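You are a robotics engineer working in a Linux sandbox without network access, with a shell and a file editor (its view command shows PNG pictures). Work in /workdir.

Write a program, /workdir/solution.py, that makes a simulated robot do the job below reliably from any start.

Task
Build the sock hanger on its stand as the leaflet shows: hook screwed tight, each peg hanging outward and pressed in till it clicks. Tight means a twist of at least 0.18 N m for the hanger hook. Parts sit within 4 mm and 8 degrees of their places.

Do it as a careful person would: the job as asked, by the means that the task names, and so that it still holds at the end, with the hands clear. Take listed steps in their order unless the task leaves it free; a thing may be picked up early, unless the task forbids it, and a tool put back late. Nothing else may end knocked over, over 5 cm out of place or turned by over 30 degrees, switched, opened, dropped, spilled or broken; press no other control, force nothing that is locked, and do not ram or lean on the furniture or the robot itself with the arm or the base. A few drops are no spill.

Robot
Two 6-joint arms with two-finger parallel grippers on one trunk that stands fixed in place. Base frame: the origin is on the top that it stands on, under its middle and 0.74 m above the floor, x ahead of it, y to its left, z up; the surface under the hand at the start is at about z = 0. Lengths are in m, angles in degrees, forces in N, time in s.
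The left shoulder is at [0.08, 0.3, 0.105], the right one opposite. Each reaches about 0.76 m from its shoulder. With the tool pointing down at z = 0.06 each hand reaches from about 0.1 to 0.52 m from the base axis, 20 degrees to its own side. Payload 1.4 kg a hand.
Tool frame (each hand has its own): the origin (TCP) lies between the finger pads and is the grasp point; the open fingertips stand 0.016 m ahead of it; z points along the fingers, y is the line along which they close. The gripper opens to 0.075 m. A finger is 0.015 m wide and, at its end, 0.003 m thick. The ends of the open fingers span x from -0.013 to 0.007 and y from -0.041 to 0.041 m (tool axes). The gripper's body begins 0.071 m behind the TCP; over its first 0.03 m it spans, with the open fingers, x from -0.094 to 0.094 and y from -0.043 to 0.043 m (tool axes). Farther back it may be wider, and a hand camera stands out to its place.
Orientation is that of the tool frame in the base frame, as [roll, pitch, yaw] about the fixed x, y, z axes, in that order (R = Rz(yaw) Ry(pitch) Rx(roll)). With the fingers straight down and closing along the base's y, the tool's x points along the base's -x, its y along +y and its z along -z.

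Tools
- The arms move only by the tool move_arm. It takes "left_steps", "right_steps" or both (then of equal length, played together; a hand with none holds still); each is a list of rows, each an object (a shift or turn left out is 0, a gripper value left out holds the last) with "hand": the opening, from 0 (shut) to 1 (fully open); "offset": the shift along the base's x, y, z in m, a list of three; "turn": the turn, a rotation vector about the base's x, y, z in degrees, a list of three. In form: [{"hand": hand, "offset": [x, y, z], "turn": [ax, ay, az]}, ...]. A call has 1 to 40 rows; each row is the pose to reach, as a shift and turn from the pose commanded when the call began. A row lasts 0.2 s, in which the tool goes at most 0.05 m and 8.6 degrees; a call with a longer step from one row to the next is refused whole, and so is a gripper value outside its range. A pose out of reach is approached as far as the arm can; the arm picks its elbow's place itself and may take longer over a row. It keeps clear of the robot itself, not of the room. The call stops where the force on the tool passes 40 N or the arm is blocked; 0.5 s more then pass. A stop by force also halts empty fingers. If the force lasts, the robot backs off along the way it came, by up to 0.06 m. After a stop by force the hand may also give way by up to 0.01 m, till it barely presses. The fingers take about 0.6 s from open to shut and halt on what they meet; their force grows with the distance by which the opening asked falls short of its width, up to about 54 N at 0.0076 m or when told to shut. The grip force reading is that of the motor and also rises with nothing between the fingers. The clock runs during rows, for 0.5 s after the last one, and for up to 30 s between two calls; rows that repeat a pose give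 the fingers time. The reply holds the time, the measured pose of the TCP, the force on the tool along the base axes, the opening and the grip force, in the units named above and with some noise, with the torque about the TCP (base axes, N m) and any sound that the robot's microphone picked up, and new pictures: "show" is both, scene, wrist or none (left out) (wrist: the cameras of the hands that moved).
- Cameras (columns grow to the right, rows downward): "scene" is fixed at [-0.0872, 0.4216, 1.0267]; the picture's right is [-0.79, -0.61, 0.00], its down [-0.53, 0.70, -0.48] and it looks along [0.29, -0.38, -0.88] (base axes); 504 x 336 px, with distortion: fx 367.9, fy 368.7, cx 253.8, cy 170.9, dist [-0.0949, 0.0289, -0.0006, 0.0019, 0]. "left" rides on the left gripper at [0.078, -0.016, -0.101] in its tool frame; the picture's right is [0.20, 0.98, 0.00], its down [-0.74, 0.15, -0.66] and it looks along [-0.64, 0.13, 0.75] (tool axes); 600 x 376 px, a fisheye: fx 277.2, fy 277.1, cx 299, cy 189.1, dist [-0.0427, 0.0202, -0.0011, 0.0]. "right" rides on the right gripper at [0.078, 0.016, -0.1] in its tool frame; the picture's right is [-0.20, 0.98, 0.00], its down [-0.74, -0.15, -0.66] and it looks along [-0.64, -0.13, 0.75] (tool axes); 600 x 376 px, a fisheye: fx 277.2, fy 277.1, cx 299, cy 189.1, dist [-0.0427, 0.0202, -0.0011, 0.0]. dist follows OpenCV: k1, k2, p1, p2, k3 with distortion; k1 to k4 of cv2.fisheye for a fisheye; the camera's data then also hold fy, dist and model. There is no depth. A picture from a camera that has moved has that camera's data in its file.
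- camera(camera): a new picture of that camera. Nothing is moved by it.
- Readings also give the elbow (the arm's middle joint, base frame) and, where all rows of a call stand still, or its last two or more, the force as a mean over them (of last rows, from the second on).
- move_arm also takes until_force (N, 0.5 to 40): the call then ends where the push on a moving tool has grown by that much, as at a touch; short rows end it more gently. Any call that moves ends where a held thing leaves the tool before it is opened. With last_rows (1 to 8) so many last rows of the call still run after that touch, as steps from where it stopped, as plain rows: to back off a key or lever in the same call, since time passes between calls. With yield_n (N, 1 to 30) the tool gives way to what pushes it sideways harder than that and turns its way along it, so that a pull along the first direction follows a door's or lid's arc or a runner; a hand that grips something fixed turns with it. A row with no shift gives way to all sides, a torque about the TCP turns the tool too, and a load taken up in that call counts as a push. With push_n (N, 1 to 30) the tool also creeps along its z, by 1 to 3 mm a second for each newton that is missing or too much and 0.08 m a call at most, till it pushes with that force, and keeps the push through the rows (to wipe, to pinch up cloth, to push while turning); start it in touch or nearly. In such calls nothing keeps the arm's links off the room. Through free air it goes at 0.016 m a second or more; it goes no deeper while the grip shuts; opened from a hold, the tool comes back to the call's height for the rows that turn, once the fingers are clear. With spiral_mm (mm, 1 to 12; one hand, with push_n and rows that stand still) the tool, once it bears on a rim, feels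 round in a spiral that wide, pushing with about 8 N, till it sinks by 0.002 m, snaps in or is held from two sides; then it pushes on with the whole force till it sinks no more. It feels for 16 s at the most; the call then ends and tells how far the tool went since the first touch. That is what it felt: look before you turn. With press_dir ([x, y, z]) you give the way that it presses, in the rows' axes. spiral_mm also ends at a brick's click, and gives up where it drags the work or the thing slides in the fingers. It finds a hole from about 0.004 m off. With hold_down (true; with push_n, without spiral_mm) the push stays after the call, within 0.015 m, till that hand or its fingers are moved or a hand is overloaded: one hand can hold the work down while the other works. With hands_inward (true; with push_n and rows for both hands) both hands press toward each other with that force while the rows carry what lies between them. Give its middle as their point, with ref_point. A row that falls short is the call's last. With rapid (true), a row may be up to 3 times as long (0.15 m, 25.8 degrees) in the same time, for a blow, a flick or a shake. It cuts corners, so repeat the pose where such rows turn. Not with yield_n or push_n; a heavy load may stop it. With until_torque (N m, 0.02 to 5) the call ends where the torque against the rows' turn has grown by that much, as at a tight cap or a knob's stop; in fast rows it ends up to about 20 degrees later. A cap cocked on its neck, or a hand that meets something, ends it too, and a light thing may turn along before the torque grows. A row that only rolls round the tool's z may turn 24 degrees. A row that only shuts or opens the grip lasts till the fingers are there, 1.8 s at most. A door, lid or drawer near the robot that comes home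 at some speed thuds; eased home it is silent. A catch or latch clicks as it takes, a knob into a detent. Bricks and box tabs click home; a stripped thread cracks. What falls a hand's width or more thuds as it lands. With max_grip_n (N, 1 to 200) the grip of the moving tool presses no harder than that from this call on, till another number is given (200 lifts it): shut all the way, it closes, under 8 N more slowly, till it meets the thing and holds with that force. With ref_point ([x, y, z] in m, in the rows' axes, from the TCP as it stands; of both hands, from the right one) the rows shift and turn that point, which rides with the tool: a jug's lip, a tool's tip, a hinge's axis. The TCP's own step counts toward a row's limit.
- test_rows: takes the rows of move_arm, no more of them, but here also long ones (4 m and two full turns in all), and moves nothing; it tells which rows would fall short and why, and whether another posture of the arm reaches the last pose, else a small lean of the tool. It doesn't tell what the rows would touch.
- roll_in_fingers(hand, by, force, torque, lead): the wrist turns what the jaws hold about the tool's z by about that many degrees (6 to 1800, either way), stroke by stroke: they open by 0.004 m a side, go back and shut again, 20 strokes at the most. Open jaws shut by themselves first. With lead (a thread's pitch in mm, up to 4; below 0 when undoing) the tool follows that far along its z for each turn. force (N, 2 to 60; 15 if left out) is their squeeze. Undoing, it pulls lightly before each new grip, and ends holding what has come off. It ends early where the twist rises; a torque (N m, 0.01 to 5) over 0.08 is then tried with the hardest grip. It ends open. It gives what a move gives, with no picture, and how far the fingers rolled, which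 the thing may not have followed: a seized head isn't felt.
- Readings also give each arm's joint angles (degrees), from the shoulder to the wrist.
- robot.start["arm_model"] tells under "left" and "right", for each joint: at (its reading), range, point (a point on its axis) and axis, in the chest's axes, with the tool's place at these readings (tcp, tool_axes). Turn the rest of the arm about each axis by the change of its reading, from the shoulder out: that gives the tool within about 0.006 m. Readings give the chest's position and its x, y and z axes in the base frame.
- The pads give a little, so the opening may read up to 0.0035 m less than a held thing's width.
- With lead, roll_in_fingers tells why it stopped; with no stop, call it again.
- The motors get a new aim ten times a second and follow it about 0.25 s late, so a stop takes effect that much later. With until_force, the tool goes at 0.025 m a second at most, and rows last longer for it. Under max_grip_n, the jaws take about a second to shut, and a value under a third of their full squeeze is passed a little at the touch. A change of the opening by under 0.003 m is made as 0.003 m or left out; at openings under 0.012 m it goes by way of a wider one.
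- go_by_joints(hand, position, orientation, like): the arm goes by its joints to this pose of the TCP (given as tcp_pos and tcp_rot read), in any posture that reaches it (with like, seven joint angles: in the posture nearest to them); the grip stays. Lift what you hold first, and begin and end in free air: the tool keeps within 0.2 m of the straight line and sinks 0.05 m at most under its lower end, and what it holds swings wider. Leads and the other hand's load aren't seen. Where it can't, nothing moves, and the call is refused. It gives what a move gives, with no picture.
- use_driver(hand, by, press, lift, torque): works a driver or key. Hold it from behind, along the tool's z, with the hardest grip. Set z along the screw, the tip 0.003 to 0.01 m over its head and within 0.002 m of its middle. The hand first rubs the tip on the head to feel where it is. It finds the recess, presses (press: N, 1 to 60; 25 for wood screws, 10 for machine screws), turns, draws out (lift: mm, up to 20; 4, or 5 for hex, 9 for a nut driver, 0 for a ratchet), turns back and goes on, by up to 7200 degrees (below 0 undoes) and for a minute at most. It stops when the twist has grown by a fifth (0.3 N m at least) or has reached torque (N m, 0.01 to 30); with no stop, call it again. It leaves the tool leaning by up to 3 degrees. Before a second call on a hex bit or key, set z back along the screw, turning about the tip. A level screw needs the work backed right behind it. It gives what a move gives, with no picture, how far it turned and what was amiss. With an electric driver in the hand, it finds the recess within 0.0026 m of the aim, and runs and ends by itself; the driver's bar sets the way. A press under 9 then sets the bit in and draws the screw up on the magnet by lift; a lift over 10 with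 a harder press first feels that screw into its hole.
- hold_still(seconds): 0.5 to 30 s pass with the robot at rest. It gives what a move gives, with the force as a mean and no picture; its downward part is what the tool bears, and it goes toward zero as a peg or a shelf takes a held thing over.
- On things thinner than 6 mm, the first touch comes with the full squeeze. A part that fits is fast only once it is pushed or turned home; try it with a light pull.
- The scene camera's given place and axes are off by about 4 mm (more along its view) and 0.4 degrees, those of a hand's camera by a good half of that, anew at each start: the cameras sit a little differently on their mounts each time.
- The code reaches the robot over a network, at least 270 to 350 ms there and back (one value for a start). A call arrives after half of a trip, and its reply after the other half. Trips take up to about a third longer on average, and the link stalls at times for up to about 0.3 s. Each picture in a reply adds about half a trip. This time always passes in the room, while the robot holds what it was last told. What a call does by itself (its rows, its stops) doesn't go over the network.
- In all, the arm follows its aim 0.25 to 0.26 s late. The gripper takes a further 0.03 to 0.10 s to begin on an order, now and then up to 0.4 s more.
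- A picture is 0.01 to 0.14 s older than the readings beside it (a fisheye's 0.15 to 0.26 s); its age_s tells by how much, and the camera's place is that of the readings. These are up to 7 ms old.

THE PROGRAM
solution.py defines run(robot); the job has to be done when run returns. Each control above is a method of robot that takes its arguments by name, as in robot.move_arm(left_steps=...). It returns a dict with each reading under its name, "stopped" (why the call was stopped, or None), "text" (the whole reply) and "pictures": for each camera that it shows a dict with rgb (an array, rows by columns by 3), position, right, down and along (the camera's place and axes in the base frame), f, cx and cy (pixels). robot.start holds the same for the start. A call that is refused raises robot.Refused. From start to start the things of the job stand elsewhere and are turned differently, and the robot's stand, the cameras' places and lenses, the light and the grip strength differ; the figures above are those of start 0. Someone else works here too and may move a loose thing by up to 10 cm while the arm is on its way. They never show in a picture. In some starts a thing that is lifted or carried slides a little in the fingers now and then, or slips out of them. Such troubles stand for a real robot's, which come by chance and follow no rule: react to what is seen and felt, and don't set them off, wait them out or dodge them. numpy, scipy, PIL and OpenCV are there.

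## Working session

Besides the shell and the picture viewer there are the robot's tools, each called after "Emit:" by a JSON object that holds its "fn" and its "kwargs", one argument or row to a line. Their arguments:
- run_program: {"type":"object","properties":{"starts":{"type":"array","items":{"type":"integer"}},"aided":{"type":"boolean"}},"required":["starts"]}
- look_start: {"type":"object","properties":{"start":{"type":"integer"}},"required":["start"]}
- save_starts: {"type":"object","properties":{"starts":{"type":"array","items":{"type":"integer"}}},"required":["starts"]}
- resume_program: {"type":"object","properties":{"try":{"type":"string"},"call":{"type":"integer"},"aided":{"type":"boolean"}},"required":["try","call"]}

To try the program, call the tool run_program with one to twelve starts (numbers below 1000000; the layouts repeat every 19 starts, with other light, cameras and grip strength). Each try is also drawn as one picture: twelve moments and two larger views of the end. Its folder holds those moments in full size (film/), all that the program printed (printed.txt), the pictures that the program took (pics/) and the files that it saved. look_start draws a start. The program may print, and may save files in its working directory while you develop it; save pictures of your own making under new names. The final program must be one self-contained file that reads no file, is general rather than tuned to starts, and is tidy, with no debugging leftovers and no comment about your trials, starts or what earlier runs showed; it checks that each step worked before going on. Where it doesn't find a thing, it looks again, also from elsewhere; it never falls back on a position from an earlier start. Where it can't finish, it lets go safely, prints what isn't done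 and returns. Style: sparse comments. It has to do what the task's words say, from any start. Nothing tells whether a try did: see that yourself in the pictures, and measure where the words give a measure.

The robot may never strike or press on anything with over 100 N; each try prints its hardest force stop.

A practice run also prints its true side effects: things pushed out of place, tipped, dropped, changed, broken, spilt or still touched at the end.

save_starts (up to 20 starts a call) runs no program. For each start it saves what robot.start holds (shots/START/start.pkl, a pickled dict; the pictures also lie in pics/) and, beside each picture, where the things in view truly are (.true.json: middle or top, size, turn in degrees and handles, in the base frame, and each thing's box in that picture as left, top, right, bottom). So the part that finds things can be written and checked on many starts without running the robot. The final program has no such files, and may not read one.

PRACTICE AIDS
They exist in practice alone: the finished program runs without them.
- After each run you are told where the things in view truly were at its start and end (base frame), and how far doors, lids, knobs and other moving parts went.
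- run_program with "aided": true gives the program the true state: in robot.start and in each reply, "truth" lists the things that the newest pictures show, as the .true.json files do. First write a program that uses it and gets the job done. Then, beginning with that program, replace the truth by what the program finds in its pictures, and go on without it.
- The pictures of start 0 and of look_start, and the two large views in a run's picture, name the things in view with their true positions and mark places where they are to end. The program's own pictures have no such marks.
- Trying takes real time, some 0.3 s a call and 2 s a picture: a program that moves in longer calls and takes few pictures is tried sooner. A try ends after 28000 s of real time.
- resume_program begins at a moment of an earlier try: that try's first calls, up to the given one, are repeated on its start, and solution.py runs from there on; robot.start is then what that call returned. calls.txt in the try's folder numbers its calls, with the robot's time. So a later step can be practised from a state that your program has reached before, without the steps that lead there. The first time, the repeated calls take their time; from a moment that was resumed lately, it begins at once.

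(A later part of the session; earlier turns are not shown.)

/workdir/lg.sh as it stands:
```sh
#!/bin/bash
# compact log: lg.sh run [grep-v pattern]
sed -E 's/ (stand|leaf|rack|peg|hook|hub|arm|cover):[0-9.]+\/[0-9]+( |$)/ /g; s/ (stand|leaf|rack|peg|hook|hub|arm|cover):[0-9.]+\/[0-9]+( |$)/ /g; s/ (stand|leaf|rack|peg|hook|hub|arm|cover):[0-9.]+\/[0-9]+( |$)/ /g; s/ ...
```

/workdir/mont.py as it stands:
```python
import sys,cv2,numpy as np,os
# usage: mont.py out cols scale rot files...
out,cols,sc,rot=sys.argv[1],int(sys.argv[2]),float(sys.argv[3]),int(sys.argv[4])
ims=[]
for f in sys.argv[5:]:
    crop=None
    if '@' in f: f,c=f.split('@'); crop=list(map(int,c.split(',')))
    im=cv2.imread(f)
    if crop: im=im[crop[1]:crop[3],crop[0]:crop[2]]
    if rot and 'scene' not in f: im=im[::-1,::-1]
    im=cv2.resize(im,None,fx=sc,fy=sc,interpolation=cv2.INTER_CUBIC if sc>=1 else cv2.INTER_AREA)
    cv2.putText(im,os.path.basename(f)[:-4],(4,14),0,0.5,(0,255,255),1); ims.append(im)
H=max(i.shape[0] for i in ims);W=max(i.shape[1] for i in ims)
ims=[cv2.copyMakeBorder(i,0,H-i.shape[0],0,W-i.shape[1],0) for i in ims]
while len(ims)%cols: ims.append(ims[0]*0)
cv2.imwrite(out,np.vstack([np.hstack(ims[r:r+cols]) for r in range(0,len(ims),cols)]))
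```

```bash
cd /workdir && A=runs/036_start6329; B=runs/036_start9265; python3 mont.py /tmp/e1.png 2 1.1 1 $A/pics/510_right.png $A/pics/520_right.png $A/pics/564_right.png $A/pics/574_right.png $B/pics/541_right.png $B/pics/549_right.png; python3 mont.py /tmp/e2.png 2 4.5 0 $A/film/11_1341s.png@210,80,350,220 $B/film/11_1343s.png@215,88,355,228; for r in $A $B; do awk '{if(NR>1) printf "%s:%.1f ", $1, $2-p; p=$2} END{print ""}' $r/calls.txt | tr ' ' '\n' | tail -80 | tr '\n' ' '; echo; echo; done; ./lg.sh 033_start7934 | grep -B16 -A8 "row 11" | cut -c1-170 | head -40
```

```text
451:1.0 452:1.0 453:1.5 454:1.4 455:6.2 456:2.1 457:1.0 458:2.0 459:1.9 460:1.8 461:1.0 462:4.2 463:1.1 464:1.7 465:1.2 466:1.4 467:9.8 468:2.7 469:1.9 470:1.1 471:1.1 472:1.0 473:2.2 474:2.4 475:6.6 476:1.9 477:1.0 478:1.1 479:1.1 480:1.4 481:1.5 482:1.4 483:1.4 484:1.6 485:1.8 486:2.0 487:8.1 488:1.7 489:1.1 490:1.1 491:1.5 492:1.4 493:1.4 494:1.4 495:1.5 496:1.6 497:1.9 498:2.2 499:1.5 500:5.0 501:9.9 502:5.7 503:1.7 504:1.2 505:1.4 506:1.4 507:5.8 508:2.2 509:1.0 510:1.1 511:1.8 512:2.2 513:1.9 514:1.0 515:3.9 516:1.1 517:1.7 518:1.2 519:1.4 520:5.5 521:6.7 522:1.8 523:2.1 524:2.1 525:2.3 526:1.7 527:1.9 528:1.2 529:5.4  

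440:1.0 441:1.0 442:1.2 443:1.3 444:1.2 445:1.2 446:1.2 447:1.9 448:2.2 449:1.4 450:2.9 451:12.2 452:1.8 453:1.0 454:2.0 455:2.0 456:4.7 457:1.7 458:1.1 459:1.3 460:1.2 461:1.3 462:1.2 463:1.3 464:1.2 465:1.8 466:1.8 467:4.7 468:1.8 469:1.0 470:1.4 471:1.5 472:1.4 473:1.4 474:1.5 475:1.8 476:1.8 477:2.4 478:1.6 479:5.7 480:9.9 481:5.1 482:1.7 483:1.0 484:1.4 485:1.5 486:5.5 487:2.3 488:1.0 489:1.8 490:2.2 491:1.8 492:4.1 493:1.0 494:1.6 495:1.2 496:1.5 497:9.3 498:3.3 499:2.4 500:1.0 501:1.0 502:2.0 503:2.3 504:6.6 505:1.7 506:1.1 507:1.0 508:1.4 509:1.4 510:1.5 511:1.4 512:1.4 513:1.8 514:1.9 515:2.3 516:1.7 517:6.2 518:5.6  

[572] bear right miss [0.8 0.5 1. ] rot [ 0.2 -0.3 0.1] F [9.9 6.3 4.6]
[573] bear right miss [ 0.1 0. -0.4] rot [ 0.1 -0. -0. ] F [3.1 2.8 5.9]
[574] bear right miss [ 0.3 -0.7 -0.8] rot [ 0.1 -0. -0. ] F [ 7.3 4.6 10. ]
[575] bear right miss [ 0.2 -0.8 -1.7] rot [ 0.1 -0. -0.1] F [ 0.6 -0.1 11.7]
[576] bear right miss [ 0.4 -1.3 -2.5] rot [ 0.1 0.2 -0.1] F [-2.1 -0.8 13.6]
[577] move_arm stopped: None ['heard: snap']
[577] bear right miss [ 0.3 -1.6 -4. ] rot [ 0.4 0.4 -0.2] F [ 1.4 1.9 19.3]
[579] look right eye [-0. -0.2 0.1 0.1 0. -0.1] hub:0.71/114 arm:0.82/161 0.4s
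[579] PRESSED 4 True
[580] look right eye [ 0.2 -0.7 -0.3 -0.1 0.1 -0.1] cover:0.85/81 0.4s
[580] HOME? peg 5 [ 1.1 0.4 2. 0. -0.4 -2.3] True
[583] bear right miss [0.1 0.4 1.7] rot [ 0. -0.2 -0.1] F [3.1 1.2 2. ]
[584] bear right miss [ 0.2 -1.3 0.2] rot [ 0.3 0.2 -0.4] F [-0.4 -0.5 2.3]
[585] bear right miss [-0.1 -1.9 -0.8] rot [ 0.4 0.4 -0.4] F [1.9 0.7 7.5]
[586] bear right miss [-0.1 -2.4 -2.1] rot [ 0.6 1. -0.2] F [-1.9 -0.3 10.3]
[587] bear right miss [-0.6 -2.1 -2.7] rot [ 0.7 0.9 -0.1] F [ 0.7 0.4 14. ]
[588] move_arm stopped: stopped in row 11 (right hand): the arm was blocked (hand on something outside); the commanded pose is now the measured one ['heard: snap', 'stops
[588] bear right miss [4.3 2.7 2. ] rot [ 1. -0.4 -0.6] F [1.9 0.8 0.9]
[589] move_arm stopped: None ['stops so far: 1']
[590] move_arm stopped: None ['stops so far: 1']
[591] move_arm stopped: None ['stops so far: 1']
[592] move_arm stopped: None ['stops so far: 1']
Setback: the right arm was stopped: stopped in row 11 (right hand): the arm was blocked (hand on something outside); the commanded pose is now the measured one.
[592] CHECKPOINT straightening the hanger real 3729s sim 1503.1
[592] SKEW 1.29 Mz 0.04
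[593] move_arm stopped: None ['stops so far: 1']
[594] move_arm stopped: None ['stops so far: 1']
[594] look left eye [ 0.1 -0.5 0.1 -0. 0.1 0. ] peg:0.66/249 0.4s
[595] move_arm stopped: None ['stops so far: 1']
[596] move_arm stopped: None ['stops so far: 1']
[596] STROKE [8, 0, 68]/0/50 z 1.1
```

View /tmp/e1.png

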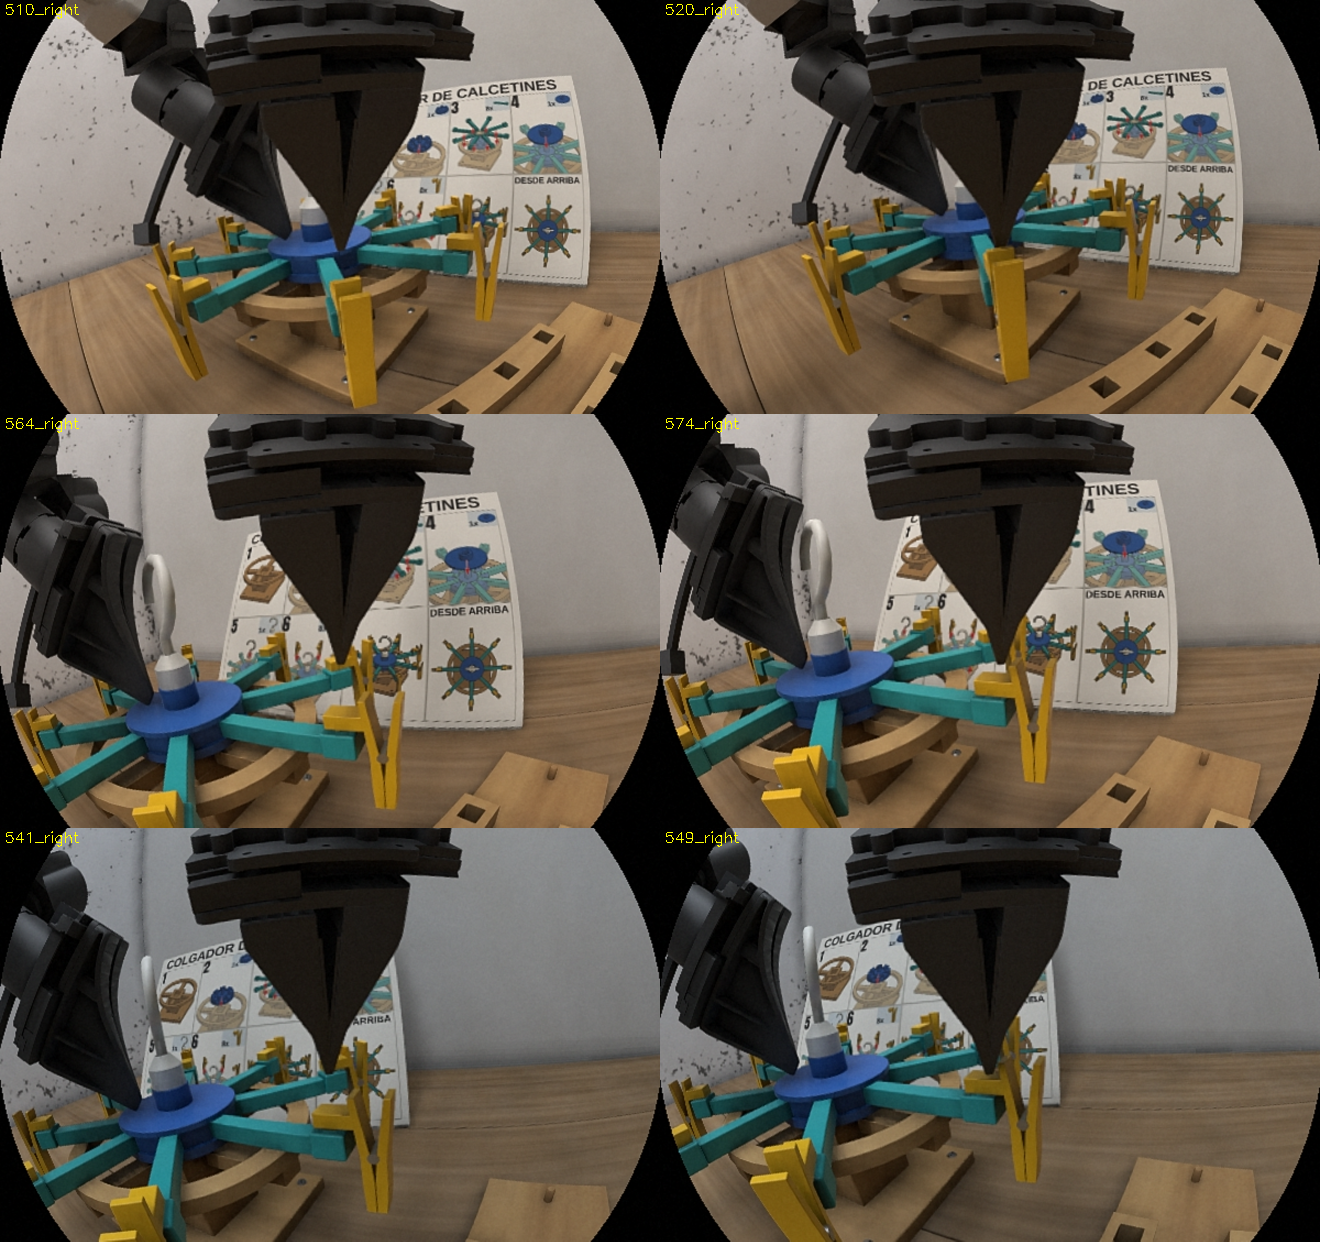

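View /tmp/e2.png

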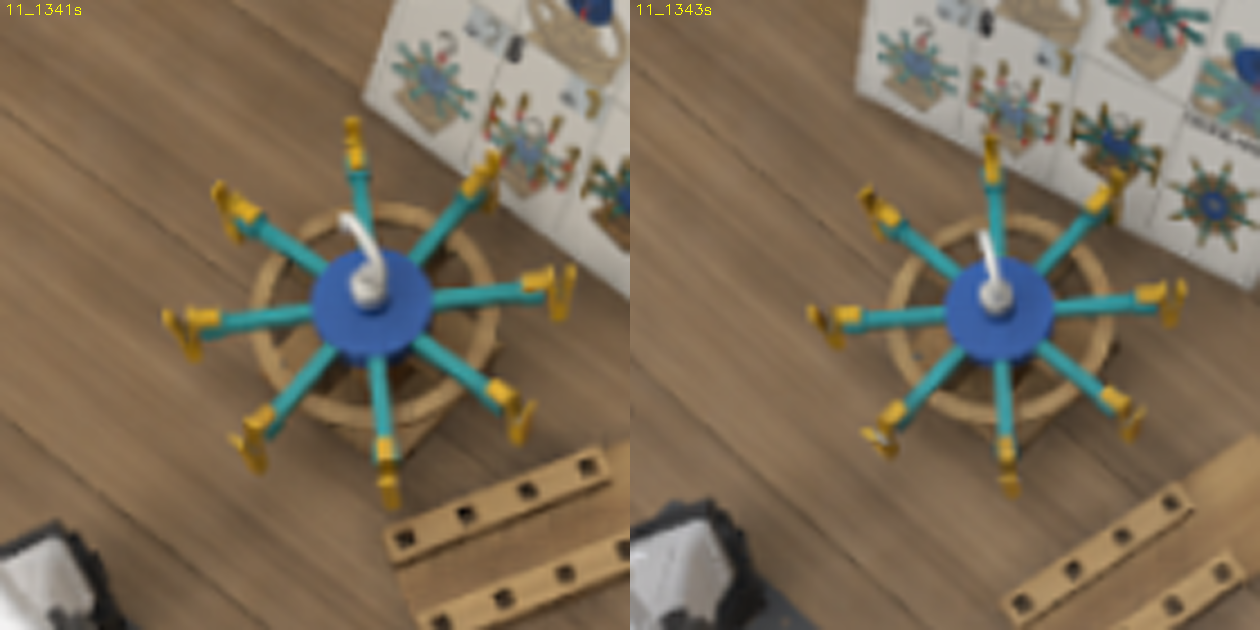

